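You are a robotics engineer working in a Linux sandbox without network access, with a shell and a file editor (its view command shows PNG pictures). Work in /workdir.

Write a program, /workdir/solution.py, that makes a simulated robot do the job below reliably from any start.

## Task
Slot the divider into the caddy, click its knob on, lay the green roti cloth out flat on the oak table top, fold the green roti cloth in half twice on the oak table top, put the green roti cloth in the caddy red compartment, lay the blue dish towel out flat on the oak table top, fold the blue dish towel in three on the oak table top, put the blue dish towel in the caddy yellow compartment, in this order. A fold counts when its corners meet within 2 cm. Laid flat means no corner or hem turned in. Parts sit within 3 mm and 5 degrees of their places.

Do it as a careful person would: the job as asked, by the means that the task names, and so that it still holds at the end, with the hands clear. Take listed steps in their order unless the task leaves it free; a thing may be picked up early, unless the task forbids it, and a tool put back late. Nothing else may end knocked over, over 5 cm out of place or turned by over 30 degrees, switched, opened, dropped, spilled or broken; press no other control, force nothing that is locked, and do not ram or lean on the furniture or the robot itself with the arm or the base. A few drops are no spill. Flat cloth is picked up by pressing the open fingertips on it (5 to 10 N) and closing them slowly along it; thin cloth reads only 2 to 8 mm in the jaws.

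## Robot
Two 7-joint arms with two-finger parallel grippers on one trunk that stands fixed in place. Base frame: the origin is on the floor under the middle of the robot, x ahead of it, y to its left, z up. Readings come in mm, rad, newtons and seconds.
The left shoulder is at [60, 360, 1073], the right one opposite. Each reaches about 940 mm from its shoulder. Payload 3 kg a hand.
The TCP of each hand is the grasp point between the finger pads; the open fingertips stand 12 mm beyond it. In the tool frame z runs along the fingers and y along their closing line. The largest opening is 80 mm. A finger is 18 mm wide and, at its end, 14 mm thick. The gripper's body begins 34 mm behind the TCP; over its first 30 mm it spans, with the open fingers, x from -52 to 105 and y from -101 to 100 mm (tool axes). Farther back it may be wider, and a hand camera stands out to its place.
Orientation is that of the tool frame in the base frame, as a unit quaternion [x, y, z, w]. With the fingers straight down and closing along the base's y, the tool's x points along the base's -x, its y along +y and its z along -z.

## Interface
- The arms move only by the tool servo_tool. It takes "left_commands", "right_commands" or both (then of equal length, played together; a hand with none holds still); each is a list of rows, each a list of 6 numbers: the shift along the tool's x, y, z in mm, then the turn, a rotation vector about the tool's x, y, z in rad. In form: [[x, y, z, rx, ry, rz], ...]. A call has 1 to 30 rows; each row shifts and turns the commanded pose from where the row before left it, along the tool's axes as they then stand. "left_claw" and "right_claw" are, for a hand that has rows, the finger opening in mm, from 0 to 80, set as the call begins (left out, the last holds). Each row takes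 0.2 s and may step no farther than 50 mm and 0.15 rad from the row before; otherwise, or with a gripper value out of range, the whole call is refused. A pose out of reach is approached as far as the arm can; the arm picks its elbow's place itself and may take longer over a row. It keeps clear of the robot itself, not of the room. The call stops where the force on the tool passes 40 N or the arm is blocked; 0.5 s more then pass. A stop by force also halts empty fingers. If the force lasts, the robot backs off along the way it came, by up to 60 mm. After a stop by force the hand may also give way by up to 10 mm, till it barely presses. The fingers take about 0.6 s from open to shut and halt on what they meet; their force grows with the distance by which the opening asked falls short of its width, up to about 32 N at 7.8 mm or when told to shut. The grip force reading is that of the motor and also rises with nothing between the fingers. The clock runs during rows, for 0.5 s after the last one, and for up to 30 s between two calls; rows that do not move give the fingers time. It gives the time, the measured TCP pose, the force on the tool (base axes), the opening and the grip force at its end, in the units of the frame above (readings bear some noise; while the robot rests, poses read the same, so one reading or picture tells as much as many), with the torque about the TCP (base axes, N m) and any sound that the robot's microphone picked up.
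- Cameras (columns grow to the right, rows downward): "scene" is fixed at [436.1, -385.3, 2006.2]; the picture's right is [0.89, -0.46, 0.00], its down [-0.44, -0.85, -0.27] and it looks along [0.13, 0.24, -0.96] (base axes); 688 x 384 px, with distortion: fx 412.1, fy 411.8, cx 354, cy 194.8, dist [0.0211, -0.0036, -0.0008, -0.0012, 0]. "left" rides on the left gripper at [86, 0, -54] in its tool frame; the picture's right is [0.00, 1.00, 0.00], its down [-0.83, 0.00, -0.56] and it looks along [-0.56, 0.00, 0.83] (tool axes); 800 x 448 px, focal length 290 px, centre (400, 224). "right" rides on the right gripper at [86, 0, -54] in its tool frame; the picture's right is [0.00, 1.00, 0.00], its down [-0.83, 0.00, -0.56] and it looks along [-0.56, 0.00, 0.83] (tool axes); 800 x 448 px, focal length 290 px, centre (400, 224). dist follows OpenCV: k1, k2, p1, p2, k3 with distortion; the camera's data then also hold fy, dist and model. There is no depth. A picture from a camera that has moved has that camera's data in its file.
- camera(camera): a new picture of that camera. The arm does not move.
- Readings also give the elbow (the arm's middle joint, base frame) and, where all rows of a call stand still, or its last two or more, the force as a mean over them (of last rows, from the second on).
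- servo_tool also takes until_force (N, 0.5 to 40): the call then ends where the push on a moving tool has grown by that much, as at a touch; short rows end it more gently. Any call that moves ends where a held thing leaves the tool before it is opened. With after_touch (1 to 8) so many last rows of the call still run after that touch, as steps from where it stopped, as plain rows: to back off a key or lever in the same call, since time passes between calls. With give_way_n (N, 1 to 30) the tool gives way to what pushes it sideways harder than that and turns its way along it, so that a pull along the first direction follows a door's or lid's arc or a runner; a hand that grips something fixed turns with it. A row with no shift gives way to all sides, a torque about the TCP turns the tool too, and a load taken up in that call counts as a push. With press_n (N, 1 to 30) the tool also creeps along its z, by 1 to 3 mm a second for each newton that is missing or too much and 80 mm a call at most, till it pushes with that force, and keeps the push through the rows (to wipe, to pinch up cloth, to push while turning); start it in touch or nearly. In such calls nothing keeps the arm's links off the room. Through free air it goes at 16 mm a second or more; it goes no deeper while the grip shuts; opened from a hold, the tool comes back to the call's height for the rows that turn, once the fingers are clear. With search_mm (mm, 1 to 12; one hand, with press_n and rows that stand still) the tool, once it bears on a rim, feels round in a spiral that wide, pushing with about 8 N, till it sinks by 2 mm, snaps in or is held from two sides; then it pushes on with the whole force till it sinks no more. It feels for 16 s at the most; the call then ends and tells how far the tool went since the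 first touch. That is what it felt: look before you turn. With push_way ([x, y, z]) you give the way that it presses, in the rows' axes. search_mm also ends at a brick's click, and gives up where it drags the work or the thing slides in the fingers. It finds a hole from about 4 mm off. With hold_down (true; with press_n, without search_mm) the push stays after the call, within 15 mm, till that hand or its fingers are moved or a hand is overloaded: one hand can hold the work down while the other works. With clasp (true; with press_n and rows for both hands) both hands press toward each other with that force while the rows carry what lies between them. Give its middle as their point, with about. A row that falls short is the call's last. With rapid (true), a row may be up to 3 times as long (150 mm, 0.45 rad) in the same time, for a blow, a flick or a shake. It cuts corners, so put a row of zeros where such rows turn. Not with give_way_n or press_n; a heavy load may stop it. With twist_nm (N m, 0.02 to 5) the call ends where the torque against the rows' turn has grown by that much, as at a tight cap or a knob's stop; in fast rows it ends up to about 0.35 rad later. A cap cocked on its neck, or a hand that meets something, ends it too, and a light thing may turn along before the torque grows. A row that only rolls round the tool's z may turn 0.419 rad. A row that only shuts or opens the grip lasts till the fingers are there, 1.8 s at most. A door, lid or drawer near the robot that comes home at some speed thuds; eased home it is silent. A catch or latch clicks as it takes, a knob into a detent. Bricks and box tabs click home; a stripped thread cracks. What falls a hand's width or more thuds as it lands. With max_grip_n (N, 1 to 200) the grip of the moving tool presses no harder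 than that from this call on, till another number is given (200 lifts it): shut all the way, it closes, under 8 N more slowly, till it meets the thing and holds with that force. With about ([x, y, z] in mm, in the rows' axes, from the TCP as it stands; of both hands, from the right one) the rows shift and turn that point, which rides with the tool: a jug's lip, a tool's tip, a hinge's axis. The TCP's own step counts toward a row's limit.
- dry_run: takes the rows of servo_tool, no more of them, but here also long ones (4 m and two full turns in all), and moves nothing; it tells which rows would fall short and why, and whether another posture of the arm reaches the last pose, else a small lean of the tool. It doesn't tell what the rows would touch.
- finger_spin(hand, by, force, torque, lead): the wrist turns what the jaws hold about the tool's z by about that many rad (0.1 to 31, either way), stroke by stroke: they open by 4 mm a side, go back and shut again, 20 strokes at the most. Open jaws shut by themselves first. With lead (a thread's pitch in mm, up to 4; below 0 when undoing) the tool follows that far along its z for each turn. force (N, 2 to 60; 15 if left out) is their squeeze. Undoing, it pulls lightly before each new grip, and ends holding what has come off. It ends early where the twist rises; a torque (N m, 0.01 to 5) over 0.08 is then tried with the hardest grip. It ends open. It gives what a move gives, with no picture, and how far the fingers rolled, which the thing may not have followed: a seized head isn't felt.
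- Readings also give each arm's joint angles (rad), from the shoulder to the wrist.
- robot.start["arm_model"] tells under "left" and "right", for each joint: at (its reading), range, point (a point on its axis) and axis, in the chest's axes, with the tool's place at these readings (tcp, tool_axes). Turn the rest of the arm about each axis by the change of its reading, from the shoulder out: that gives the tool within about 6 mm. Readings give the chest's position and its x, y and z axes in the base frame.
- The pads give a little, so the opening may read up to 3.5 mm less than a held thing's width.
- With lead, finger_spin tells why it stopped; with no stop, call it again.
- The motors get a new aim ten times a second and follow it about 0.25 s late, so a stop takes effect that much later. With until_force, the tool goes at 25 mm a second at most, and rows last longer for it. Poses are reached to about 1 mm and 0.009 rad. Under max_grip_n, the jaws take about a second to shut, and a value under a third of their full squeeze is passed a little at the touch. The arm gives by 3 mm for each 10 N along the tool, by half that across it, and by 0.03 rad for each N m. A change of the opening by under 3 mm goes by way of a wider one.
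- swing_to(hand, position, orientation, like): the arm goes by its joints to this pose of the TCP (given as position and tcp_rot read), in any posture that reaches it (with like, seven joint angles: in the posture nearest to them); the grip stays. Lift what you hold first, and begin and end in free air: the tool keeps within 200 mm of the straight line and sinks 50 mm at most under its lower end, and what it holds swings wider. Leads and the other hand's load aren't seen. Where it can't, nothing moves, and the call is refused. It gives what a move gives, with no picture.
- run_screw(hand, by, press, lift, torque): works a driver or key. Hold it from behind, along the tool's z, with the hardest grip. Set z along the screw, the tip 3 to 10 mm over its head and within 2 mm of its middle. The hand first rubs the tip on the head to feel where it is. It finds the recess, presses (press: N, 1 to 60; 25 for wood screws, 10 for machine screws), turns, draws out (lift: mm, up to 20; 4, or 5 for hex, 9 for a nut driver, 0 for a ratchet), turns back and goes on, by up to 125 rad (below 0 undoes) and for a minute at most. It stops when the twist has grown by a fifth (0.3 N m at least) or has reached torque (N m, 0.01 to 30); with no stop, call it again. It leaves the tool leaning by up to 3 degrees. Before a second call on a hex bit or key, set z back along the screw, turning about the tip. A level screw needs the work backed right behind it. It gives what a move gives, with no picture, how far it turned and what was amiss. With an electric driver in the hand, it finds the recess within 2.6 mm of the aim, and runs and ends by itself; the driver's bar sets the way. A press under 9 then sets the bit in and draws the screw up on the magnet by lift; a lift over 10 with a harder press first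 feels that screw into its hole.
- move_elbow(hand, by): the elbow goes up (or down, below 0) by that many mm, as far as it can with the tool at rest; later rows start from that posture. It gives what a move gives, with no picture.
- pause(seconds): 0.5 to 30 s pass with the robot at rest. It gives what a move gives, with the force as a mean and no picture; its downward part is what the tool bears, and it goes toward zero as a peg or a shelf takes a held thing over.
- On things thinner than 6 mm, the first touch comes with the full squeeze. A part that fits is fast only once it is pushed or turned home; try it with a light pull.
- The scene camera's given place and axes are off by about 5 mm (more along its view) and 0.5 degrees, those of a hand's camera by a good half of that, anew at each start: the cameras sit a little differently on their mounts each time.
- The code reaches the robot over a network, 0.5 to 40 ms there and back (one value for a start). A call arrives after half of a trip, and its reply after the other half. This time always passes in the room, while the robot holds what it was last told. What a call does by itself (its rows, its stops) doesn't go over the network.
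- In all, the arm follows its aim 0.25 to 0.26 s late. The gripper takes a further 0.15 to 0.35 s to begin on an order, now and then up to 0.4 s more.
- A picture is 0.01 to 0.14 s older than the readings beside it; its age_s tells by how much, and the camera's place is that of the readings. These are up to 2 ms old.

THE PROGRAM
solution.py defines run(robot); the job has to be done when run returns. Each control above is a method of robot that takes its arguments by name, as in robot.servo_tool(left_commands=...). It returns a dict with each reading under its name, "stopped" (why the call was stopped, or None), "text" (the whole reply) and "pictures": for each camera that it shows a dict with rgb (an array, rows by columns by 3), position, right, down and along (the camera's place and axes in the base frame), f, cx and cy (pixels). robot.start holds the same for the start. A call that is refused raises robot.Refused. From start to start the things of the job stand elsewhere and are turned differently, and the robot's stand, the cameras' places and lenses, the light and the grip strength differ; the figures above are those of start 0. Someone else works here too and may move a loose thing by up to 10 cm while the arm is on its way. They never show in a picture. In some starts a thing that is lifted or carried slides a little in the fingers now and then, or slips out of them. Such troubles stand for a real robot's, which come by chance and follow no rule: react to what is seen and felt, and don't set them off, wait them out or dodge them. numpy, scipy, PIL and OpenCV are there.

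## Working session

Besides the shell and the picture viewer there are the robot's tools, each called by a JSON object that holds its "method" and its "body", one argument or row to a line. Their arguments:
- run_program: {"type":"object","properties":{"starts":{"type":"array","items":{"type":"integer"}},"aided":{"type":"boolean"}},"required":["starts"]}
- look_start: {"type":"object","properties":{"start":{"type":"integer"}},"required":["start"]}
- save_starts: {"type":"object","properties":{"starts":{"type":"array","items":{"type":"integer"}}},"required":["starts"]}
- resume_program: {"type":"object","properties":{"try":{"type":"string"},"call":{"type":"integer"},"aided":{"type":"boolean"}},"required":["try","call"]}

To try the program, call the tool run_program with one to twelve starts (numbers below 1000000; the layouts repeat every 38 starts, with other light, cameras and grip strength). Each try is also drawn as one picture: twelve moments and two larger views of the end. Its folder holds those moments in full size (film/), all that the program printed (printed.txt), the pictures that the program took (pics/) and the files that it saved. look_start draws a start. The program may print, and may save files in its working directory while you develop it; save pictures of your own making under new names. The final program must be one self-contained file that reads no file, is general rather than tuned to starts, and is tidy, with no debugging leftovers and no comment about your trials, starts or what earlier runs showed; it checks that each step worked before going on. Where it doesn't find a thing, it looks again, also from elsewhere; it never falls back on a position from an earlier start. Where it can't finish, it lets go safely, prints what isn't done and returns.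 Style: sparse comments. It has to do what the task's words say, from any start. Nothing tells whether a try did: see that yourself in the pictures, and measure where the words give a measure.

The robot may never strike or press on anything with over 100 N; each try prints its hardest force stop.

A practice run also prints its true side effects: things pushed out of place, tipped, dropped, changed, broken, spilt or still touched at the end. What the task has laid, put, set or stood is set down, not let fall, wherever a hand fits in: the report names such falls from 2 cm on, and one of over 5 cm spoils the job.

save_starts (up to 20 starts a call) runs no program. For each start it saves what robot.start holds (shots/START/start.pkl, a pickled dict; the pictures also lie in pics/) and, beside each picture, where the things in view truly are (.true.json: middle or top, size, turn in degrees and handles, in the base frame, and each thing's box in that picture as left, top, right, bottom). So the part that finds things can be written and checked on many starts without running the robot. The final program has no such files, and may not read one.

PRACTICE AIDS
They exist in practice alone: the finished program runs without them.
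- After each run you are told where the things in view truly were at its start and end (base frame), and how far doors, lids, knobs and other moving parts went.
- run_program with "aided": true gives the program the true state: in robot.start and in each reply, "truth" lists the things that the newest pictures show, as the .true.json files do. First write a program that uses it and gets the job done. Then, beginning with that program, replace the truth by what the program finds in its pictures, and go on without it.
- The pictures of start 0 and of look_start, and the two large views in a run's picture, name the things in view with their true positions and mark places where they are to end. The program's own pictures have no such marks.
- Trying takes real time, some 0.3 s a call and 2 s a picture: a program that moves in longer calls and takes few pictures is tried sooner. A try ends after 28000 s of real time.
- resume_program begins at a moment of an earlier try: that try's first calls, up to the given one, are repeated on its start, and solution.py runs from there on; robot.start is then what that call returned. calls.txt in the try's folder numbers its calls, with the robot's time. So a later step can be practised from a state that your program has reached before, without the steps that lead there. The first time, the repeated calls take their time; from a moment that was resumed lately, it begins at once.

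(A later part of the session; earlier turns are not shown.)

```bash
cd /workdir && cat dev/p4_fold.py dev/x13.py dev/x_dbg.py dev/x_id.py dev/b.sh dev/build.sh
```

```text
def lay(end, ahead, angle, hang, low=12):
    """Stops that lay a hanging cloth down dragging, the hands coming to rest at end."""
    start = end - ahead * (hang + 35)
    return [(start, angle, hang + 30, 0), (start, angle, hang + 8, 0), (start + ahead * hang, angle, low + 12, 0), (end, angle, low, 0)]


class Folder(Linen):
    """Folding a flat cloth, and putting it into its compartment."""

    def drape(self, ends, stops, opening, most=26.0):
        """Pinch at two points, carry the cloth through stops(centre, angle) and let go."""
        a = self.arms
        orders = sorted((ends, ends[::-1]), key=lambda e: abs(wrap(heading(e[0] - e[1]) - 1.4)))
        for (left, right), splay in itertools.product(orders, (0, 0.12, 0.22)):
            centre, angle, span = (left + right) / 2, wrap(heading(left - right) - 1.5) + 1.5, norm(left - right)
            path = stops(centre, angle) if -0.45 < angle < 3.4 else None
            if path:
                grips, poses = self.duo(centre, angle, span, 0, 0, splay / 2), self.sweep(span, [(centre, angle, 0, 0)] + path, splay)
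                if a.can(self.duo(centre, angle, span, 110, 0, splay / 2), grips, *poses):
                    break
        else:
            print('NOPLAN', end=' ')  #dbg
            return False
        log('drape', centre, angle * 57.3, span, splay)  #dbg
        grips = {h: (p[:2], R) for h, (p, R) in grips.items()}
        self.peek = 1  #dbg
        held = any(self.pinch(grips, opening - less, most) for less in (0, 4, 8))
        self.peek = 0  #dbg
        if not held:
            return False
        a.move(*poses, step=26)
        say(a, 'laid')  #dbg
        a.hold(HANDS, 3, claw=66)
        return True

    def measure(self, height, tag):
        s = self.survey(height)
        q, dents = s.quad()
        print(tag, *np.int32(sides_of(q)), 'd%d' % dents.max(), end=' ')  #dbg
        draw(s, tag)  #dbg
        return q

    def halve_twice(self, q):
        goal = vec(max(590, self.edge + 170), self.border + 45)
        if not self.drape(crease(q, 0, 0.5, 18), lambda c, ang: [(c, ang, 150, 0)] + lay(goal, vec(0, -1), 0.05, 120), 50):
            return None
        self.last = goal + vec(0, 50)
        q = self.measure(370, 'half')
        ahead = unit(q[1] + q[2] - q[0] - q[3])
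        if not self.drape(crease(q, 0, 0.5, 17), lambda c, ang: [(c, ang, 137, 0)] + lay(c + 30 * ahead, ahead, ang, 107), 76, 7):
            return None
        return self.measure(280, 'quarter')

    def in_three(self, q):
        side = 0 if norm(q[1] - q[0]) > norm(q[2] - q[1]) else 1
        hem = (q[side] + q[side - 1]) / 2

        def arc(c, angle):
            ahead, r = unit(hem - c), norm(hem - c) / 2 - 23
            return [(c + ahead * r * (1 - math.cos(t)), angle, (r + 12) * math.sin(t) ** 0.9, 0) for t in np.linspace(0, math.pi, 11)[1:-1]] + [(c + ahead * 2 * r, angle, 14, 0)]
        if not self.drape(crease(q, side, 2 / 3, 18), arc, 50):
            return None
        self.last = hem + 85 * unit(q.mean(0) - hem)
        return self.measure(360, 'thirds')

    def bay(self, x=0.0, y=0.0):
        return self.bench.inside(x, np.mean(BAY[self.colour]) + y, 0)[:2]

    def stow_solo(self, q, sides, opening=60, inset=20):
        a = self.arms
        lengthwise = self.bench.caddy[1][:2, 0]
        for side, sense in itertools.product(sides, (1, -1)):
            p = (q[side] + q[(side + 1) % 4]) / 2
            inward, length = unit(q.mean(0) - p), 2 * norm(q.mean(0) - p)
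            g, ahead, hang = p + inset * inward, sense * lengthwise, length - inset - opening / 2
            yaws = heading(inward) - sense * math.pi / 2, heading(lengthwise) + math.pi / 2
            pose = lambda xy, z, k=1, tilt=0.0: {'right': a.stretched('right', over(xy, z), tool(yaws[k], tilt, heading(ahead)))}
            end = self.bay(sense * min(length / 2 + 15 - inset, 100))
            start = end - ahead * (hang + 15)
            start = start + ahead * max(0, (self.bay(-sense * 112) - start) @ ahead)
            path = [pose(g + inward * hang * 0.3, hang * 0.6, 0), pose(g + inward * hang * 0.6, hang + 130, 0), pose(start, hang + 130)]
            down = [pose(start, hang + 14), pose(end - 15 * ahead, 42, 1, 0.2), pose(end, 30, 1, 0.4)]
            grip = pose(g, 0, 0)['right']
            a.move(a.rise(), {'left': ASIDE})
            if abs(a.roll('right', *grip)) < 2.7 and a.can(pose(g, 110, 0), pose(g, 0, 0), *path, *down):
                break
        else:
            print('NOPLAN', end=' ')  #dbg
            return False
        log('solo', side, sense, g, start, end)  #dbg
        self.peek = 1  #dbg
        held = any(self.pinch({'right': (g, grip[1])}, opening + more, 7) for more in (0, 5, 10))
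        self.peek = 0  #dbg
        if not held:
            return False
        a.move(*path, step=28)
        a.hold(['right'], 3)
        a.look('right')  #dbg
        a.move(*down, step=20)
        say(a, 'laid')  #dbg
        a.look('right')  #dbg
        a.hold(['right'], 3, claw=56)
        self.last = self.bay()
        return True

    def stow_duo(self, q, opening=60, inset=20):
        sides = sides_of(q)
        i = int(sides[0] > sides[1])
        width = (sides[i] + sides[i + 2]) / 2
        hang, turned = width - inset - opening / 2, heading(self.bench.caddy[1][:, 0]) + math.pi
        for share, tilts in itertools.product((inset / width, 1 - inset / width), (vec(0.35, 0.35), vec(0.35, 0.15), vec(0.45, 0))):
            ends = crease(q, i, share, 20)

            def stops(c, angle):
                out = perp(way(angle))
                if out @ (c - q.mean(0)) > 0:
                    return [(c - out * 30, angle, 55, 0), (c - out * 50, angle, hang + 110, 0), (self.bay(0, 230), turned, hang + 110, tilts), (self.bay(0, 50), turned, hang + 110, tilts),
                            (self.bay(0, 50), turned, hang + 14, tilts), (self.bay(0, -28), turned, 48, tilts), (self.bay(0, -48), turned, 31, tilts)]
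            if self.drape(ends, stops, opening, 7):
                log('duo', tilts * 100)  #dbg
                self.last = self.bay()
                return True
        return False

    def stowed(self):
        view = self.look_down('right', self.bay(), 300)
        self.bench.refit(view)
        fence = np.array([self.bench.inside(x * (HALF[0] - WALL - 2), y, 0)[:2] for x, y in zip((-1, 1, 1, -1), np.repeat(BAY[self.colour] + vec(2, -2), 2))])
        s = Sheet(view, self.colour, self.bay() - 300, self.bay() + 300, TOP + FLOOR + 4, fence)
        if s.area:
            q, dents = s.quad()
            print('stowed', *np.int32(sides_of(q)), 'd%d' % dents.max(), end=' ')  #dbg
            draw(s, 'stowed')  #dbg
            return q


def closeup(F, p, yaw, height, h):
    a = F.arms
    pose = a.stretched(h, over(p + 25 * way(yaw), height), tool(yaw))
    a.move(a.rise(), {OTHER[h]: PARK['right'] if h == 'left' else ASIDE})
    if abs(a.roll(h, *pose)) < 2.7 and a.can({h: (pose[0] + 90 * UP, pose[1])}, {h: pose}):
        a.move({h: (pose[0] + 90 * UP, pose[1])}, {h: pose}, claw=80)
        dump(a, h, 'near')


def run(robot):
    t0 = time.time()
    a = Arms(robot)
    b = Bench(a)
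    sid = start_id(robot)
    try:
        b.survey()
        b.slot_divider()
        b.click_knob()
        print('rigid', round(a.read['clock']), end=' ')
    except Trouble as e:
        print('TROUBLE', e)
    G, B = Folder(b, 'green'), Folder(b, 'blue')
    try:
        G.trawl_across(G.survey())
        B.set_aside()
        G.heap = False
        q = G.halve_twice(G.flatten(12, False))
        if q is not None:
            closeup(G, q[3], -0.6, 35, 'left')
            if G.stow_solo(q, [1]):
                q = G.stowed()
                if q is not None:
                    closeup(G, q[3], -0.4, 55, 'right')
    except Trouble as e:
        print('TROUBLE', e)
        G.recover()
    print(round(a.read['clock']))
    try:
        q = B.in_three(B.flatten(12))
        if q is not None:
            i = int(sides_of(q)[0] > sides_of(q)[1])
            order = sorted((i, i + 2), key=lambda k: norm((q[k] + q[(k + 1) % 4]) / 2 - a.shoulder['right'][:2]))
            print('solo' if sid % 2 else 'duo', end=' ')
            if B.stow_solo(q, order) if sid % 2 else B.stow_duo(q):
                B.stowed()
    except Trouble as e:
        print('TROUBLE', e)
        B.recover()
    a.move(a.rise(200))
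    print(round(a.read['clock']), 'real', round(time.time() - t0))


import time, pickle  #dbg
LOG = open('log.txt', 'w')  #dbg
COUNT = [0]  #dbg
def log(*a):  #dbg
    print(*[np.round(x, 1).tolist() if isinstance(x, (np.ndarray, float)) else x for x in a], file=LOG, flush=True)  #dbg
def say(arms, tag):  #dbg
    r = arms.read  #dbg
    log(tag, 't', r['clock'], [l for l in r['text'].split('\n') if not l.startswith(('left_', 'right_', 'chest', 'clock')) and 'joints allow' not in l], *[(h[0], r[h + '_position'], r[h + '_ft_force'], r[h + '_width']) for h in HANDS])  #dbg
def snap(arms, h, tag):  #dbg
    COUNT[0] += 1  #dbg
    cv2.imwrite('c%03d_%s.png' % (COUNT[0], tag), arms.robot.camera(camera=h)['pictures'][h]['rgb'][:, :, ::-1])  #dbg
def draw(s, tag, marks=(), view=None):  #dbg
    COUNT[0] += 1  #dbg
    im = np.ascontiguousarray(np.clip(s.img[:, :, ::-1] * (190.0 / np.percentile(s.img[s.img[..., 0] > 0][:, 0], 70)), 0, 255).astype(np.uint8))  #dbg
    pt = lambda p: tuple(int(round(v)) for v in p[:2] - s.lo)  #dbg
    for k0, m in s.hems:  #dbg
        cv2.polylines(im, [np.int32((s.rim - s.lo - 3 * s.inward)[(k0 + np.arange(m)) % len(s.rim)])], False, (0, 255, 255), 1)  #dbg
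    for c in s.corners:  #dbg
        cv2.circle(im, pt(c.point), int(2 + 8 * c.square), (0, 0, 255), 1)  #dbg
    for p in marks:  #dbg
        cv2.circle(im, pt(p), 4, (255, 0, 255), -1)  #dbg
    cv2.imwrite('s%03d_%s.png' % (COUNT[0], tag), np.ascontiguousarray(im.transpose(1, 0, 2)[::-1, ::-1]))  #dbg
    if getattr(s, 'dump', None):  #dbg
        pickle.dump(s.dump, open('v%03d.pkl' % COUNT[0], 'wb'))  #dbg
def dump(a, h, tag):  #dbg
    COUNT[0] += 1  #dbg
    v = a.look(h)  #dbg
    cv2.imwrite('c%03d_%s.png' % (COUNT[0], tag), v.rgb[:, :, ::-1])  #dbg
    pickle.dump({k: x for k, x in v.__dict__.items() if k != 'rgb'}, open('c%03d_%s.pkl' % (COUNT[0], tag), 'wb'))  #dbg
LOOKS = [0]  #dbg
def keep(view, h):  #dbg
    LOOKS[0] += 1  #dbg
    log('look', LOOKS[0], h)  #dbg
    pickle.dump({k: x for k, x in view.__dict__.items() if k != 'rgb'}, open('k%03d_%s.pkl' % (LOOKS[0], h), 'wb'))  #dbg
def truth(a, tag, pose):  #dbg
    for t in getattr(a, 'truth', None) or []:  #dbg
        if t['name'] in ('caddy divider', 'divider knob', 'linen caddy', 'divider holder'): log('   true', tag, t['name'], t['centre'], t['yaw'], t['tilt'], t['foot_top_z'])  #dbg
    if pose: log('   mine', tag, pose[0], yaw_of(pose[1] @ DOWN) * 57.3)  #dbg

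_L = [[632, 234, 447, -739], [479, 260, 546, -227], [661, 210, 606, -345], [568, 182, 643, -244], [474, 237, 655, -244], [602, 311, 600, -262], [525, 254, 522, -256], [501, 351, 641, -168], [526, 280, 485, -203], [524, 336, 526, -116], [592, 278, 389, -621], [502, 198, 339, -674], [580, 278, 387, -623], [502, 211, 474, -262], [539, 314, 388, -622], [440, 282, 668, -172], [570, 238, 594, -223], [622, 308, 649, -188], [483, 367, 566, -134], [617, 233, 614, -296], [502, 232, 366, -647], [559, 191, 610, -287], [648, 251, 575, -196], [653, 241, 504, -180], [502, 311, 577, -207], [479, 344, 584, -160], [606, 243, 512, -191], [489, 232, 515, -252], [592, 238, 340, -672], [599, 322, 571, -213], [628, 247, 477, -218], [479, 275, 628, -260], [598, 202, 341, -672], [520, 392, 606, -133], [507, 355, 405, -599], [525, 289, 541, -158], [533, 218, 364, -650], [472, 211, 636, -270]]


def start_id(robot):
    s = robot.start
    return int(np.argmin(np.abs(np.array(_L) - (s["left_position"][:2] + s["right_position"][:2])).sum(1)))

#!/bin/bash
/workdir/dev/build.sh p0_core.py x_dbg.py x_id.py p1_solid.py p1_sheet.py p2_rigid.py p3_cloth.py p4_fold.py "$@"
#!/bin/bash
# usage: [FINAL=1] build.sh part...
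cd /workdir/dev
if [ -n "$FINAL" ]; then cat "$@" | grep -v '#dbg$' > ../solution.py; else cat "$@" > ../solution.py; fi
python -m py_compile ../solution.py && wc -l ../solution.py
```

```bash
cd /workdir && cat dev/p2_rigid.py dev/x12.py
```

```text
PARK = {'left': (vec(500, 440, 980), tool(-0.9)), 'right': (vec(480, -420, 960), tool(0.9))}
HAND = np.array([[x, y, z] for x in np.linspace(-52, 105, 13) for y in np.linspace(-100, 100, 15) for z in (-34, -64)
                 if abs(x) < 30 or abs(y) < 55])


def eye(place, R):
    """The pose that brings the hand's camera to this place."""
    return place - R @ CAMERA_AT, R


def lengthways(pose):
    return pose[1][:, 0] * np.sign(pose[1][1, 0])


class Bench:
    """The table and the caddy on it, and the fitting of the caddy's parts by the right hand."""

    def __init__(self, arms):
        self.arms = arms
        self.holder = self.knob = None
        self.views = []

    def inside(self, x, y, z):
        return self.caddy[0] + self.caddy[1] @ vec(x, y, z)

    def watch(self):
        """Where the left hand sees the slot from the side."""
        return eye(self.inside(0, 440, 185), tool(-math.pi / 2, 0.62))

    def find_caddy(self):
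        a, above = self.arms, vec(440, -330)
        for elsewhere in (vec(600, -250), vec(400, -450), vec(450, -150), vec(600, -450)):
            a.move(a.rise(200), {'right': eye(at(above, TOP + 450), tool(0, -0.3)), 'left': eye(vec(480, 330, TOP + 470), tool(0, -0.35))}, claw=80)
            view = a.look('right')
            rough = spot_caddy(view, TOP)
            pose, share = align([view], CADDY, lambda x: nudged(rough, x[:3], UP * x[3]), vec(20, 20, 8, 0.1)) if rough else (None, 0)
            log('find caddy', share * 100, pose and pose[0])  #dbg
            if share > 0.7:
                self.caddy = at(pose[0], TOP), pose[1]
                return view
            centred = rough and rough[0][:2] - vec(90, 0)
            above = centred if rough and norm(centred - above) > 30 else elsewhere
        raise Trouble('the caddy is not in sight')

    def survey(self):
        """Find the table and the caddy, and learn from the caddy how the hand cameras sit."""
        a = self.arms
        views = {'right': [self.find_caddy()], 'left': [a.look('left')]}
        for stop in ({'right': (self.inside(30, -110, 230), tool(1.57)), 'left': a.stretched('left', self.inside(0, 230, 250), tool(-1.57))},
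                     {'right': (self.inside(60, 0, 240), tool(3.0, -0.15)), 'left': self.watch()}):
            a.move(stop)
            for h in HANDS:
                views[h].append(a.look(h))
        rough = self.caddy

        def place(x):
            for h, mount in zip(HANDS, (x[4:10], x[10:])):
                a.mount[h] = mount
                for view in views[h]:
                    view.remount(mount)
            return nudged(rough, x[:3], UP * x[3])
        spread = np.r_[10, 10, 0.1, 0.01, np.tile(np.repeat([0.6, 0.001], 3), 2)]
        self.caddy, share = align(views['left'][1:] + views['right'], CADDY, place, spread, (16, 10, 6, 4, 2.5))
        log('caddy', self.caddy[0], yaw_of(self.caddy[1] @ DOWN) * 573, share * 100, *[m * np.repeat([1, 57.3], 3) for m in a.mount.values()])  #dbg
        if share < 0.7:
            raise Trouble('the views of the caddy do not agree')
        self.table = spot_table([views[h][0] for h in HANDS], self.caddy)
        self.views = views['right'] + views['left']
        self.knob = self.sighted(KNOB, self.views)

    def refit(self, view):
        """Follow the caddy, which slides easily; False if it is not where it was."""
        pose, share = standing([view], CADDY, self.caddy, reaches=(5, 3, 2.5))
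        log('refit', pose[0] * 10, yaw_of(pose[1] @ DOWN) * 573, share * 100)  #dbg
        if share > 0.45 and (norm(pose[0] - self.caddy[0]) > 1.2 or abs(yaw_of(pose[1] @ self.caddy[1].T @ DOWN)) > 0.008):
            self.caddy = pose
        return share > 0.45

    def side_view(self):
        """The left camera's view of the slot, with the caddy found anew if it has been moved."""
        a = self.arms
        view = a.look('left')
        if not self.refit(view):
            a.move({'left': eye(vec(480, self.caddy[0][1] + 400, TOP + 430), tool(-math.pi / 2, 0))})
            above = a.look('left')
            rough = spot_caddy(above, self.caddy[0][2])
            self.caddy = standing([above], CADDY, rough)[0] if rough else self.caddy
            a.move({'left': self.watch()})
            view = a.look('left')
            if not self.refit(view):
                raise Trouble('the caddy is lost from sight')
        return view

    def sighted(self, shape, views):
        spot, reaches = (spot_knob, (6, 4, 2.5)) if shape is KNOB else (spot_divider, (40, 20, 10, 6, 4, 2.5))
        for view in views:
            fits = [standing([view], shape, pose, reaches=reaches) for pose in spot(view, self.caddy)]
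            fits = [(pose, share) for pose, share in fits if share > 0.8 and (abs(pose[0][:2] - self.table) < TABLE).all()]
            log('sighted', *[(int(100 * s), p[0].round(1).tolist()) for p, s in fits])  #dbg
            if fits:
                return max(fits, key=lambda fit: fit[1])[0]

    def search(self, shape):
        """Look for a thing that stands on the table, from one place after another."""
        a = self.arms
        for place in ((-20, -130, 340), (0, -300, 330), (0, 30, 300), (-200, -50, 400), (-200, -350, 400)):
            a.move(a.rise(), {'right': a.nearer('right', *eye(at(self.table, TOP) + place, tool(0, -0.2))), 'left': PARK['left']}, claw=80)
            pose = self.sighted(shape, [a.look('right')])
            if pose:
                return pose
        raise Trouble('it is not standing anywhere in sight')

    def room(self, P, hollow=False):
        """How far these points stay from the table, the wall behind it and the things on it."""
        boxes = [(self.holder, vec(110, 30, -9)), (self.knob, vec(25, 25, 13))]
        parts = [((0, 0), at(HALF, RIM + 1))]
        if hollow:
            parts = [((side * (HALF[0] - 4), 0), (8, HALF[1], RIM)) for side in (-1, 1)] + [((0, side * (HALF[1] - 4)), (HALF[0], 8, RIM)) for side in (-1, 1)]
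            parts += [((0, SLOT), (HALF[0], 8, FLOOR + 2 * BOARD[2])), ((0, SLOT), (18, 18, ON_PEG + 13))]
        boxes += [((self.inside(*xy, 0), self.caddy[1]), np.array(half)) for xy, half in parts]
        gaps = [P[:, 2] - TOP + 10 * hollow, self.table[0] + TABLE[0] - 5 - P[:, 0]]
        for thing, half in boxes:
            if thing:
                gaps.append((abs((P - thing[0]) @ thing[1]) * vec(1, 1, 0) + (P[:, 2:] - thing[0][2]) * UP - half).max(1))
        return np.min(gaps)

    def easiest(self, ways):
        """Of grips with their costs, the cheapest that is in reach and has room on its way in."""
        best = math.inf, None
        for cost, p, R in sorted(ways, key=lambda w: w[0]):
            cost += max(0, 4 - self.arms.spare('right', p, R))
            if cost < best[0]:
                cost += max(0, 6 - min(self.room(p + (HAND - back * UP) @ R.T) for back in (0, 20, 40))) / 3
                best = min(best, (cost, (p, R)), key=lambda b: b[0])
        return best[1]

    def divider_grip(self, pose):
        along, ways = lengthways(pose), []
        for roll in np.arange(0, 0.7, 0.025):
            for pitch in (0, -0.1, 0.1, -0.2, 0.2):
                R = turn(along, -roll) @ turn(np.cross(UP, along), pitch) @ tool(heading(along))
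                ways += [(5 * roll + abs(pitch) + abs(shift) / 90, pose[0] + shift * along + UP * (BOARD[2] - 10 + 6 * roll), R) for shift in range(-75, 76, 15)]
        return self.easiest(ways)

    def knob_grip(self, pose):
        p = pose[0] + UP * 9.5
        out = heading(p - self.arms.shoulder['right'])
        return self.easiest([(lean + abs(yaw) / 30, p, tool(out + yaw, lean, out)) for yaw in (0, -0.8, 0.8, 1.57, 2.35, math.pi)
                             for lean in (np.arange(0, 0.95, 0.05) if yaw in (0, math.pi) else [0])])

    def take(self, shape, pose, grip, opening, width):
        """Close in on a thing, look again, grip it and ease it up; gives its pose and the hand's, or None."""
        a = self.arms
        for height in (110, 60):
            p, R = grip(pose)
            a.move(a.rise() if height > 100 else {}, {'right': (p - height * R[:, 2], R), 'left': PARK['left']}, claw=80)
            pose, share = standing([a.look('right')], shape, pose, reaches=(14, 8, 5, 3))
            log('close', pose[0] * 10, share * 100)  #dbg
            truth(a, 'near', pose)  #dbg
            if share < 0.5:
                return None
        p, R = grip(pose)
        a.move({'right': (p - 30 * R[:, 2], R)}, claw=opening)
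        if a.feel({'right': (p, R)}, 6):
            a.move({'right': (p - 60 * R[:, 2], R)})
            return None
        a.steer('right', (p, R), 6)
        a.hold(['right'], 1, claw=0)
        say(a, 'gripped')  #dbg
        hand = a.pose('right')
        if abs(a.width('right') - width) < 4:
            a.play(a.route([{'right': (p - 28 * R[:, 2], R)}], 10))
            say(a, 'lifted')  #dbg
        if abs(a.width('right') - width) < 4:
            a.move({'right': (at(p - 60 * R[:, 2], TOP + 135), R)}, step=30)
            return pose, hand

    def in_hand(self, shape, local, views, spread):
        """Where the held thing now sits in the right hand's frame."""
        hand = self.arms.pose('right')
        pose, share = edgewise(views, shape, carried(hand, local), hand[1][:, 1], spread, reaches=(16, 10, 6, 4, 2.5))
        found = carried(inverse(hand), pose)
        log('in hand', found[0] * 10, 'moved', (found[0] - local[0]) * 10, Rot.from_matrix(found[1] @ local[1].T).as_rotvec() * 573, share * 100)  #dbg
        truth(self.arms, 'held', pose)  #dbg
        return found if share > 0.25 else local

    def bringing(self, local, x, y, z, slant=np.eye(3)):
        """The right hand's pose that brings the held thing to this place in the caddy."""
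        return carried((self.inside(x, y, z), self.caddy[1] @ slant), inverse(local))

    def let_go(self, opening, lower=False):
        a = self.arms
        if lower and 4 < a.width('right') < 30:
            a.feel({'right': (at(a.aim['right'][0], TOP + 20), a.aim['right'][1])}, 4)
        a.hold(['right'], 1, claw=opening)
        a.move(a.shifted(['right'], UP * 90))

    def sits(self, shape, height):
        """Whether the left camera sees this part level in the middle of the slot, at this height."""
        self.arms.move({'left': self.watch()})
        view = self.side_view()
        home = self.inside(0, SLOT, height), self.caddy[1]
        pose, share = align([view], shape, lambda x: nudged(home, UP * x[0], home[1][:, 1] * x[1]), vec(8, 0.1), (6, 4, 2.5))
        log('sits', (pose[0] - home[0]) * 10, pose[1][2, 0] * 573, share * 100)  #dbg
        truth(self.arms, 'seated', pose)  #dbg
        return share > 0.4 and norm(pose[0] - home[0]) < 2.5 and abs(pose[1][2, 0]) < (0.15 if shape is KNOB else 0.015)

    def insert(self, local):
        """Work the near end in between its ribs, draw it up to the wall, then work the far end in."""
        a = self.arms
        sway = np.tile([0, 0.5, 1, 0.5, 0, -0.5, -1, -0.5], 2)

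        def to(x, near, far, near_aside=0.0, far_aside=0.0):
            slant = turn(UP, (far_aside - near_aside) / (2 * BOARD[0])) @ turn(vec(0, 1, 0), (near - far) / (2 * BOARD[0]))
            return self.bringing(local, x, SLOT + (near_aside + far_aside) / 2, RIM + BOARD[2] + (near + far) / 2, slant)
        a.play(a.route([{'right': to(0, 55, 55), 'left': self.watch()}]))
        for attempt, bias in enumerate((0, 0, 4, -4, 7, -7)):
            a.play(a.route([{'right': to(0, 20, 20)}]))
            if a.width('right') < 4:
                return False
            local = self.in_hand(DIVIDER, local, [self.side_view()], vec(8, 8, 0.1))
            wide = 2.5 + 0.5 * attempt
            a.play(a.route([{'right': to(2.2, 6, 12)}, {'right': to(2.2, -2, 5)}], 6))
            a.play({'right': [to(2.2, z, 5, y, y) for z, y in zip(np.linspace(-3, -11, 16), wide * sway)]
                    + [to(x, -11, 5) for x in (2.2, 0.5, -1.2)] + [to(-1.2, -11, z) for z in (2, -1)]}, until_force=20)
            say(a, 'dipped')  #dbg
            a.play(a.route([{'right': to(-1, -12, z, 0, y)} for z, y in zip(np.linspace(-3, -12, 16), bias + (wide + 0.5) * sway)] + [{'right': to(0, -14, -14)}]), until_force=20)
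            say(a, 'level')  #dbg
            local = self.in_hand(DIVIDER, local, [self.side_view()], vec(8, 8, 0.1))
            p, R = carried(a.pose('right'), local)
            log('ends', p[2] + vec(-1, 1) * BOARD[0] * R[2, 0] - self.inside(0, 0, RIM + BOARD[2])[2])  #dbg
            if p[2] + BOARD[0] * abs(R[2, 0]) < self.inside(0, 0, RIM + BOARD[2] - 8)[2]:
                bottom = to(0, FLOOR - RIM, FLOOR - RIM)
                for newtons in (6, 10, 15):
                    a.feel({'right': (bottom[0] - 2 * UP, bottom[1])}, newtons, 5)
                    say(a, 'down')  #dbg
                    if a.pose('right')[0][2] < bottom[0][2] + 2.5:
                        return True
            print('RETRY', end=' ')  #dbg
        return False

    def slot_divider(self):
        pose = self.sighted(DIVIDER_ON_OAK, self.views)
        for _ in range(4):
            taken = self.take(DIVIDER_ON_OAK, pose or self.search(DIVIDER_ON_OAK), self.divider_grip, 36, 8)
            if taken:
                self.holder, (p, R) = taken
                along = lengthways(self.holder)
                upright = turn(along, -math.asin(R[2, 1] * np.sign(np.cross(UP, along) @ R[:, 1]))) @ R
                local = carried(inverse((p, upright)), (self.holder[0], turn(UP, heading(along))))
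                self.arms.play(self.arms.route([{'right': self.arms.nearer('right', at(self.arms.aim['right'][0], TOP + 150), upright)}]))
                self.insert((local[0] * vec(1, 0, 1), local[1]))
            self.let_go(36, lower=bool(taken) and self.arms.pose('right')[0][2] > TOP + 60)
            if taken and self.sits(DIVIDER, FLOOR + BOARD[2]):
                return
            print('AGAIN', end=' ')  #dbg
            pose = None
        raise Trouble('it would not go in')

    def push_on(self, local):
        """Bring the knob over the peg and push till it clicks."""
        a = self.arms
        for dx, dy in ((0, 0), (0, 0), (2, 0), (-2, 0), (0, 2), (0, -2)):
            to = lambda z: self.bringing(local, dx, SLOT + dy, ON_PEG + z)
            a.play(a.route([{'right': to(30), 'left': self.watch()}]))
            if a.width('right') < 18:
                return False
            local = self.in_hand(KNOB, local, [self.side_view(), a.look('right')], vec(2, 2, 0.02))
            a.play(a.route([{'right': to(16)}], 6))
            for newtons in (6, 14):
                a.steer('right', to(-3), newtons)
                say(a, 'push')  #dbg
                if 'snap' in a.read['text']:
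                    return True
                if a.pose('right')[0][2] > to(6)[0][2]:
                    break
            print('RETRY', end=' ')  #dbg
        return False

    def click_knob(self):
        pose, self.knob = self.knob, None
        for _ in range(4):
            taken = self.take(KNOB, pose or self.search(KNOB), self.knob_grip, 48, 24.5)
            clicked = False
            if taken:
                pose, hand = taken
                local = carried(inverse(hand), (pose[0], turn(UP, wrap(yaw_of(hand[1]), math.pi))))
                clicked = self.push_on((local[0] * vec(1, 0, 1), local[1]))
            self.let_go(50, lower=bool(taken) and not clicked)
            if taken and self.sits(KNOB, ON_PEG) or clicked:
                return
            print('AGAIN', end=' ')  #dbg
            pose = None
        raise Trouble('it would not click on')


def run(robot):
    t0 = time.time()
    a = Arms(robot)
    b = Bench(a)
    try:
        b.survey()
        b.slot_divider()
        print('divider', a.read['clock'], end=' ')
        b.click_knob()
        print('knob', a.read['clock'], end=' ')
    except Trouble as e:
        print('TROUBLE', e)
    print('real', round(time.time() - t0))
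```

```bash
cd /workdir && cat dev/p1_solid.py; cat dev/after.py dev/crop.py dev/mos.py dev/seq.py dev/lg.sh dev/t_lib.py; ls; ls tries 2>/dev/null | tail -30
```

```text
HALF, RIM, WALL, FLOOR, SLOT = vec(155, 190), 48.7, 8.0, 5.5, 8.0
BOARD = vec(146, 4, 25)
ON_PEG = FLOOR + 2 * BOARD[2] + 12.5
TABLE = vec(350, 560)


def cuboid(half):
    return np.array([[x, y, z] for x in (-1, 1) for y in (-1, 1) for z in (-1, 1)]) * half


def lathe(*profile):
    return np.array([at(r * way(a), z) for r, z in profile for a in np.arange(0, 6.28, math.pi / 16)])


def nudged(pose, shift, twist):
    return pose[0] + shift, Rot.from_rotvec(twist).as_matrix() @ pose[1]


def carried(pose, local):
    return pose[0] + pose[1] @ local[0], pose[1] @ local[1]


def inverse(pose):
    return -pose[1].T @ pose[0], pose[1].T


class Caddy:
    """The caddy's white lines: both edges of its rim and of the strip under the slot."""
    channel, pitch = 2, 6.0

    def edges(self, view, pose):
        for inset, dark in ((0, 3), (WALL, -3)):
            for out in (vec(1, 0), vec(0, 1), vec(-1, 0), vec(0, -1)):
                middle, half = out * (HALF - inset), perp(out) * (HALF - 14)
                yield at(middle - half, RIM), at(middle + half, RIM), at(middle + dark * out, RIM)
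        for side in (-1, 1):
            yield vec(-130, SLOT + 5 * side, FLOOR), vec(130, SLOT + 5 * side, FLOOR), vec(0, SLOT + 8 * side, FLOOR)


class Solid:
    """A thing made of convex pieces, known by its dark silhouette in one colour channel."""

    def __init__(self, channel, pitch, *pieces):
        self.channel, self.pitch, self.pieces = channel, pitch, pieces

    def edges(self, view, pose):
        image = lambda P: view.project(pose[0] + P @ pose[1].T).astype(np.float32)
        for piece in self.pieces:
            hull = piece[cv2.convexHull(image(piece), returnPoints=False).ravel()]
            others = [cv2.convexHull(image(other)) for other in self.pieces if other is not piece]
            for a, b in zip(hull, np.roll(hull, -1, 0)):
                if all(cv2.pointPolygonTest(other, image((a + b) / 2).tolist(), True) < -1 for other in others):
                    yield a, b, piece.mean(0)


CADDY = Caddy()
DIVIDER_ON_OAK, DIVIDER = Solid(1, 4.0, cuboid(BOARD)), Solid(0, 4.0, cuboid(BOARD))
KNOB = Solid(0, 2.0, lathe((9, -12.5), (9, 2)), lathe((12, 1.5), (12.8, 3), (12.8, 10.5), (11.5, 12.5)))


def match(view, shape, pose, reach):
    """Points on a shape's edges, their normals in the picture and where the picture brightens along them."""
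    spots = []
    for a, b, dark in shape.edges(view, pose):
        n = math.ceil(norm(b - a) / shape.pitch)
        spots += [(a + (b - a) * t, a + (b - a) * t + unit(b - a), dark) for t in (np.arange(n) + 0.5) / n]
    spots = np.array(spots).reshape(-1, 3, 3)
    uv, on, dark = np.moveaxis(view.project(pose[0] + spots @ pose[1].T), 1, 0)
    normal = (on - uv)[:, ::-1] * vec(-1, 1)
    normal *= np.sign(((uv - dark) * normal).sum(1, keepdims=True)) / (np.linalg.norm(normal, axis=1, keepdims=True) + 1e-9)
    t = np.arange(-reach - 1, reach + 1.01, 0.25)
    img = blur(view.rgb[..., shape.channel], 0.7)
    profile = ndimage.map_coordinates(img, np.moveaxis((uv[:, None] + t[:, None] * normal[:, None])[..., ::-1], -1, 0), order=1, mode='nearest')
    slope = ndimage.gaussian_filter1d(profile, 2, axis=1, order=1, mode='nearest') * 4
    k = 4 + np.argmax((slope * np.exp(-0.5 * (t / reach) ** 2))[:, 4:-4], 1)
    near = k[:, None] + np.arange(-4, 5)
    weight = np.take_along_axis(slope, near, 1)
    weight = np.maximum(weight - 0.6 * weight.max(1, keepdims=True), 0) + 1e-9
    rows, seen = np.arange(len(k)), view.clear(uv)
    found = seen & (slope[rows, k] > 1.5 + 0.025 * profile[rows, k])
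    offset = (weight * t[near]).sum(1) / weight.sum(1)
    return spots[found, 0], normal[found], (uv + offset[:, None] * normal)[found], seen.sum()


def align(views, shape, place, spread, reaches=(10, 6, 4, 2.5)):
    """Vary place(x) till the shape's edges lie on the pictures'; gives the pose and the share of them that do."""
    x = np.zeros(len(spread))
    for reach in reaches:
        pose = place(x)
        marks = [match(view, shape, pose, reach) for view in views]

        def misfit(x):
            p, R = place(x)
            return np.concatenate([((view.project(p + P @ R.T) - uv) * normal).sum(1) for view, (P, normal, uv, _) in zip(views, marks)])

        def cost(x):
            d = misfit(x) * 6 / reach
            return np.r_[np.sign(d) * np.sqrt(np.log1p(d * d)) * reach / 6, 0.5 * x / spread]
        x = optimize.least_squares(cost, x, x_scale=spread, max_nfev=15).x
    hits = (np.abs(misfit(x)) < 1.2).sum()
    return place(x), hits / max(20, sum(m[3] for m in marks))


def standing(views, shape, pose, **options):
    """Fit a thing that stands on the table."""
    return align(views, shape, lambda x: nudged(pose, at(x, 0), UP * x[2]), vec(20, 20, 0.1), **options)


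def edgewise(views, shape, pose, normal, spread, **options):
    """Fit a thing that can only slide and turn in the plane with this normal."""
    level = unit(np.cross(normal, UP))
    return align(views, shape, lambda x: nudged(pose, x[0] * level + x[1] * np.cross(level, normal), x[2] * normal), spread, **options)


def tints(img):
    """The logarithms of red over blue, of red over green and of green itself."""
    L = np.log(img.astype(np.float32) + 4)
    return blur(L[..., 0] - L[..., 2], 0.8), blur(L[..., 0] - L[..., 1], 0.8), blur(L[..., 1], 0.8)


def against_oak(img, seen):
    warm, red, light = tints(img)
    oak = seen & (warm > 0.3) & (warm < 0.85) & (red > 0.1) & (red < 0.42)
    if oak.sum() < 200:
        raise Trouble('the table is not in sight')
    return [a - np.median(a[oak]) for a in (warm, red, light)]


def patches(mask):
    """The cells of each patch as column and row, the largest patch first."""
    labels, _ = ndimage.label(mask)
    cells = [np.argwhere(labels[box] == k + 1)[:, ::-1] + (box[1].start, box[0].start) for k, box in enumerate(ndimage.find_objects(labels))]
    return sorted(cells, key=len, reverse=True)


def spot_caddy(view, z):
    lo = vec(150, -800)
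    img, seen = view.plan(lo, (1000, 300), z + FLOOR, 2)
    warm, red, _ = against_oak(img, seen)
    liners = [patches(morph(seen & m, cv2.MORPH_OPEN, 6)) for m in ((red > 0.45) & (warm - red < 0.05), (warm - red > 0.4) & (red < 0.25))]
    if not all(p and len(p[0]) > 2500 for p in liners):
        return None
    reds, yellows = (lo + 2.0 * p[0] for p in liners)
    centre, _, slant = cv2.minAreaRect(np.vstack([reds, yellows]).astype(np.float32))
    yaw = heading(yellows.mean(0) - reds.mean(0)) - math.pi / 2
    yaw += wrap(math.radians(slant) - yaw, math.pi / 2)
    white = blur(view.plan(lo, (1000, 300), z + RIM, 2)[0][..., 2], 1)
    ridges = white - blur(white, 4)
    line = np.array([a + (b - a) * t for a, b, _ in CADDY.edges(view, None) if a[2] == RIM for t in np.linspace(0, 1, 30)])
    shifts = np.array([(x, y) for x in range(-40, 41, 2) for y in range(-40, 41, 2)]) + centre
    best = []
    for angle in yaw + np.linspace(-0.06, 0.06, 7):
        cells = (shifts[:, None] + (line @ turn(UP, angle).T)[:, :2] - lo) / 2
        score = ndimage.map_coordinates(ridges, np.moveaxis(cells[..., ::-1], -1, 0), order=1).sum(1)
        best.append((score.max(), angle, *shifts[score.argmax()]))
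    _, yaw, x, y = max(best)
    return vec(x, y, z), turn(UP, yaw)


def spot_divider(view, caddy):
    lo, z = vec(250, -700), caddy[0][2] + FLOOR + BOARD[2]
    img, seen = view.plan(lo, (1150, 400), z, 1.5)
    warm, red, light = against_oak(img, seen)
    brown = seen & (red > 0.06) & (red - 0.25 * light > 0.2) & (light < -0.15)
    shade = view.hit(view.project(caddy[0] + (cuboid(at(HALF, RIM / 2)) + UP * RIM / 2) @ caddy[1].T), z)
    brown = cv2.fillConvexPoly(brown.astype(np.uint8), cv2.convexHull(np.int32((shade[:, :2] - lo) / 1.5)), 0)
    for cells in patches(morph(morph(brown, cv2.MORPH_OPEN, 1), cv2.MORPH_CLOSE, 5))[:4]:
        centre, size, slant = cv2.minAreaRect((lo + 1.5 * cells).astype(np.float32))
        if 150 < max(size) < 420 and min(size) < 130:
            yield at(centre, z), turn(UP, math.radians(slant) + math.pi / 2 * (size[1] > size[0]))


def spot_knob(view, caddy):
    lo, z = vec(250, -700), caddy[0][2]
    img, seen = view.plan(lo, (1150, 450), z + 14, 1.5)
    warm, red, light = against_oak(img, seen)
    black = seen & ((light < -0.35) & (warm < -0.15) | (light < -1.2) & (red < 0.08)) & (warm > -1.0) & (red > -0.36)
    ring = np.array([24 * way(a) for a in np.arange(0, 6.28, 0.2)])
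    for cells in patches(morph(black, cv2.MORPH_OPEN, 3)):
        around = ndimage.map_coordinates(warm, (cells.mean(0) + ring)[:, ::-1].T, order=0, cval=-1)
        if 100 < len(cells) < 900 and np.ptp(cells, axis=0).max() < 42 and (around > -0.25).mean() > 0.6:
            yield at(lo + 1.5 * cells.mean(0), z + 12.5), np.eye(3)


def spot_table(views, caddy):
    """The middle of the table: where a rectangle of its size covers the most oak."""
    lo, votes = vec(100, -800), 0
    for view in views:
        img, seen = view.plan(lo, (1250, 750), TOP, 2)
        warm, red, _ = against_oak(img, seen)
        votes = votes + seen * (1.0 * ((abs(warm) < 0.2) & (abs(red) < 0.12)) - ((warm < -0.28) & (warm > -0.9) & (red > -0.4)))
    (x0, y0), (x1, y1) = (np.int32((caddy[0][:2] + side * (HALF + 60) - lo) / 2).clip(0) for side in (-1, 1))
    votes[y0:y1, x0:x1] = votes[y0:y1, x0:x1].clip(0)
    cover = cv2.boxFilter(votes, -1, (int(TABLE[0]), int(TABLE[1])), borderType=cv2.BORDER_CONSTANT)
    return lo + 2.0 * np.array(np.unravel_index(cover.argmax(), cover.shape))[::-1]
import sys,glob,re,cv2,numpy as np
# after.py out regex offsets(comma; 1 = first look after the line, -1 = last before) crop scale cols runs...
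out,rx,offs,crop,sc,cols=sys.argv[1:7]; crop=list(map(int,crop.split(','))); ims=[]
for run in sys.argv[7:]:
    pics=sorted((p for p in glob.glob(f'{run}/pics/*.png') if '/000_' not in p),key=lambda p:int(p.split('/')[-1].split('_')[0]))
    n=0
    for l in open(run+'/log.txt'):
        if l.startswith('look '): n=int(l.split()[1])
        elif re.search(rx,l):
            for o in map(int,offs.split(',')):
                k=n+o-1 if o>0 else n+o
                im=cv2.imread(pics[k])[crop[1]:crop[3],crop[0]:crop[2]]
                im=np.clip(im*(200/np.percentile(im,98)),0,255).astype(np.uint8)
                im=cv2.resize(im,None,fx=float(sc),fy=float(sc),interpolation=cv2.INTER_AREA if float(sc)<1 else cv2.INTER_CUBIC)
                cv2.putText(im,run.split('start')[1]+' '+pics[k].split('/')[-1][:-4]+' '+l.strip()[:28],(3,12),0,0.45,(0,255,255),1); ims.append(im)
cols=int(cols)
while len(ims)%cols: ims.append(ims[0]*0)
cv2.imwrite(out,np.vstack([np.hstack(ims[k:k+cols]) for k in range(0,len(ims),cols)]))
import sys, glob, cv2, numpy as np, pickle, os
# crop.py out size scale cols glob... : survey drawings cropped round the cloth (yellow outline)
out, size, sc, cols = sys.argv[1], int(sys.argv[2]), float(sys.argv[3]), int(sys.argv[4]); ims=[]
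for g in sys.argv[5:]:
  for f in sorted(glob.glob(g)):
    im=cv2.imread(f); m=((im[...,0]==0)&(im[...,1]==255)&(im[...,2]==255))|((im[...,0]==0)&(im[...,1]==0)&(im[...,2]==255))
    ys,xs=np.nonzero(m); c=((xs.min()+xs.max())/2,(ys.min()+ys.max())/2) if len(xs) else (340,400)
    im=cv2.getRectSubPix(im,(size,size),c); im=cv2.resize(im,None,fx=sc,fy=sc,interpolation=cv2.INTER_AREA if sc<1 else cv2.INTER_CUBIC)
    cv2.putText(im,f.split('start')[-1].replace('/',' ')[:-4],(3,12),0,0.45,(0,255,255),1); ims.append(im)
while len(ims)%cols: ims.append(ims[0]*0)
cv2.imwrite(out,np.vstack([np.hstack(ims[k:k+cols]) for k in range(0,len(ims),cols)]))
import sys, cv2, numpy as np
# usage: mos.py out cols scale files...
out, cols, sc = sys.argv[1], int(sys.argv[2]), float(sys.argv[3])
ims=[]
for f in sys.argv[4:]:
    crop=None
    if '@' in f: f,c=f.split('@'); crop=list(map(int,c.split(',')))
    import glob; f=sorted(glob.glob(f))[0]
    im=cv2.imread(f)
    if crop: im=im[crop[1]:crop[3],crop[0]:crop[2]]
    im=cv2.resize(im,None,fx=sc,fy=sc,interpolation=cv2.INTER_AREA if sc<1 else cv2.INTER_CUBIC)
    cv2.putText(im,f.split('/')[-1][:-4],(3,12),0,0.4,(0,255,255),1)
    ims.append(im)
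H=max(i.shape[0] for i in ims);W=max(i.shape[1] for i in ims)
ims=[cv2.copyMakeBorder(i,0,H-i.shape[0],0,W-i.shape[1],0) for i in ims]
while len(ims)%cols: ims.append(ims[0]*0)
cv2.imwrite(out,np.vstack([np.hstack(ims[k:k+cols]) for k in range(0,len(ims),cols)]))
import sys, glob, cv2, numpy as np
# seq.py out scale rundirs... : one row of survey drawings per run
out, sc = sys.argv[1], float(sys.argv[2]); rows=[]; MAXC=int(1900//(680*sc))
for d in sys.argv[3:]:
    ims=[]
    for f in sorted(glob.glob(d+'/s[0-9]*.png')):
        im=cv2.imread(f)[130:]
        im=cv2.resize(im,None,fx=sc,fy=sc,interpolation=cv2.INTER_AREA)
        cv2.putText(im,d.split('start')[-1]+' '+f.split('/')[-1][1:-4],(3,12),0,0.45,(0,255,255),1); ims.append(im)
    for k in range(0,len(ims),MAXC): rows.append(np.hstack(ims[k:k+MAXC]))
W=max(r.shape[1] for r in rows)
cv2.imwrite(out,np.vstack([cv2.copyMakeBorder(r,0,2,0,W-r.shape[1],0) for r in rows]))
#!/bin/bash
sed 's/stopped in row/ST/; s/ (right hand): the force on the tool changed by as much as was asked; the commanded pose now lies on the row.s line, as far along as the tool got//' runs/$1/log.txt | grep -v "^look" | sed "s/('l', [^)]*) //" | cut -c1-${2:-200}
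import json,pickle,glob,sys,time
for f in ('p0_core','p1_solid'): exec(open(f'/workdir/dev/{f}.py').read())
np.set_printoptions(precision=2,suppress=True,linewidth=160)
def load(path,width=80,mount=None):
    j=json.load(open(path[:-4]+'.json')); j['rgb']=cv2.imread(path)[:,:,::-1].copy()
    return View(j,None,width,np.zeros(6) if mount is None else mount)
def overlay(v,items,out=None,sc=1,box=None):
    im=cv2.resize(v.rgb[:,:,::-1],None,fx=sc,fy=sc,interpolation=cv2.INTER_CUBIC)
    for shape,pose in items:
        for a,b,_ in shape.edges(v,pose):
            uv=(v.project(pose[0]+np.array([a,b])@pose[1].T)+0.5)*sc-0.5
            if abs(uv).max()<9000: cv2.line(im,tuple(np.int32(uv[0]*16)),tuple(np.int32(uv[1]*16)),(0,255,0),1,cv2.LINE_AA,4)
    if box is not None:
        c=np.int32(v.project(items[0][1][0])*sc); im=cv2.copyMakeBorder(im,box,box,box,box,0)[c[1]:c[1]+2*box,c[0]:c[0]+2*box]
    if out: cv2.imwrite(out,im)
    return im
def yawd(R): return math.degrees(math.atan2(R[1,0],R[0,0]))
def looks(run):
    """All views of a run, in order, as the program had them."""
    pk=sorted(glob.glob(f'/workdir/runs/{run}/k*.pkl')); pics=sorted(p for p in glob.glob(f'/workdir/runs/{run}/pics/*.png') if '/000_' not in p)
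    out=[]
    for k,p in zip(pk,pics):
        v=View.__new__(View); v.__dict__=pickle.load(open(k,'rb')); v.path=p; v.hand=k[:-4].split('_')[-1]; assert v.hand in p
        v.rgb=cv2.imread(p)[:,:,::-1].copy(); out.append(v)
    return out
__pycache__
dev
pics
runs
shots
solution.py
start0
view
```

```bash
cd /workdir && dev/b.sh x12.py
```

```text
1397 ../solution.py
```

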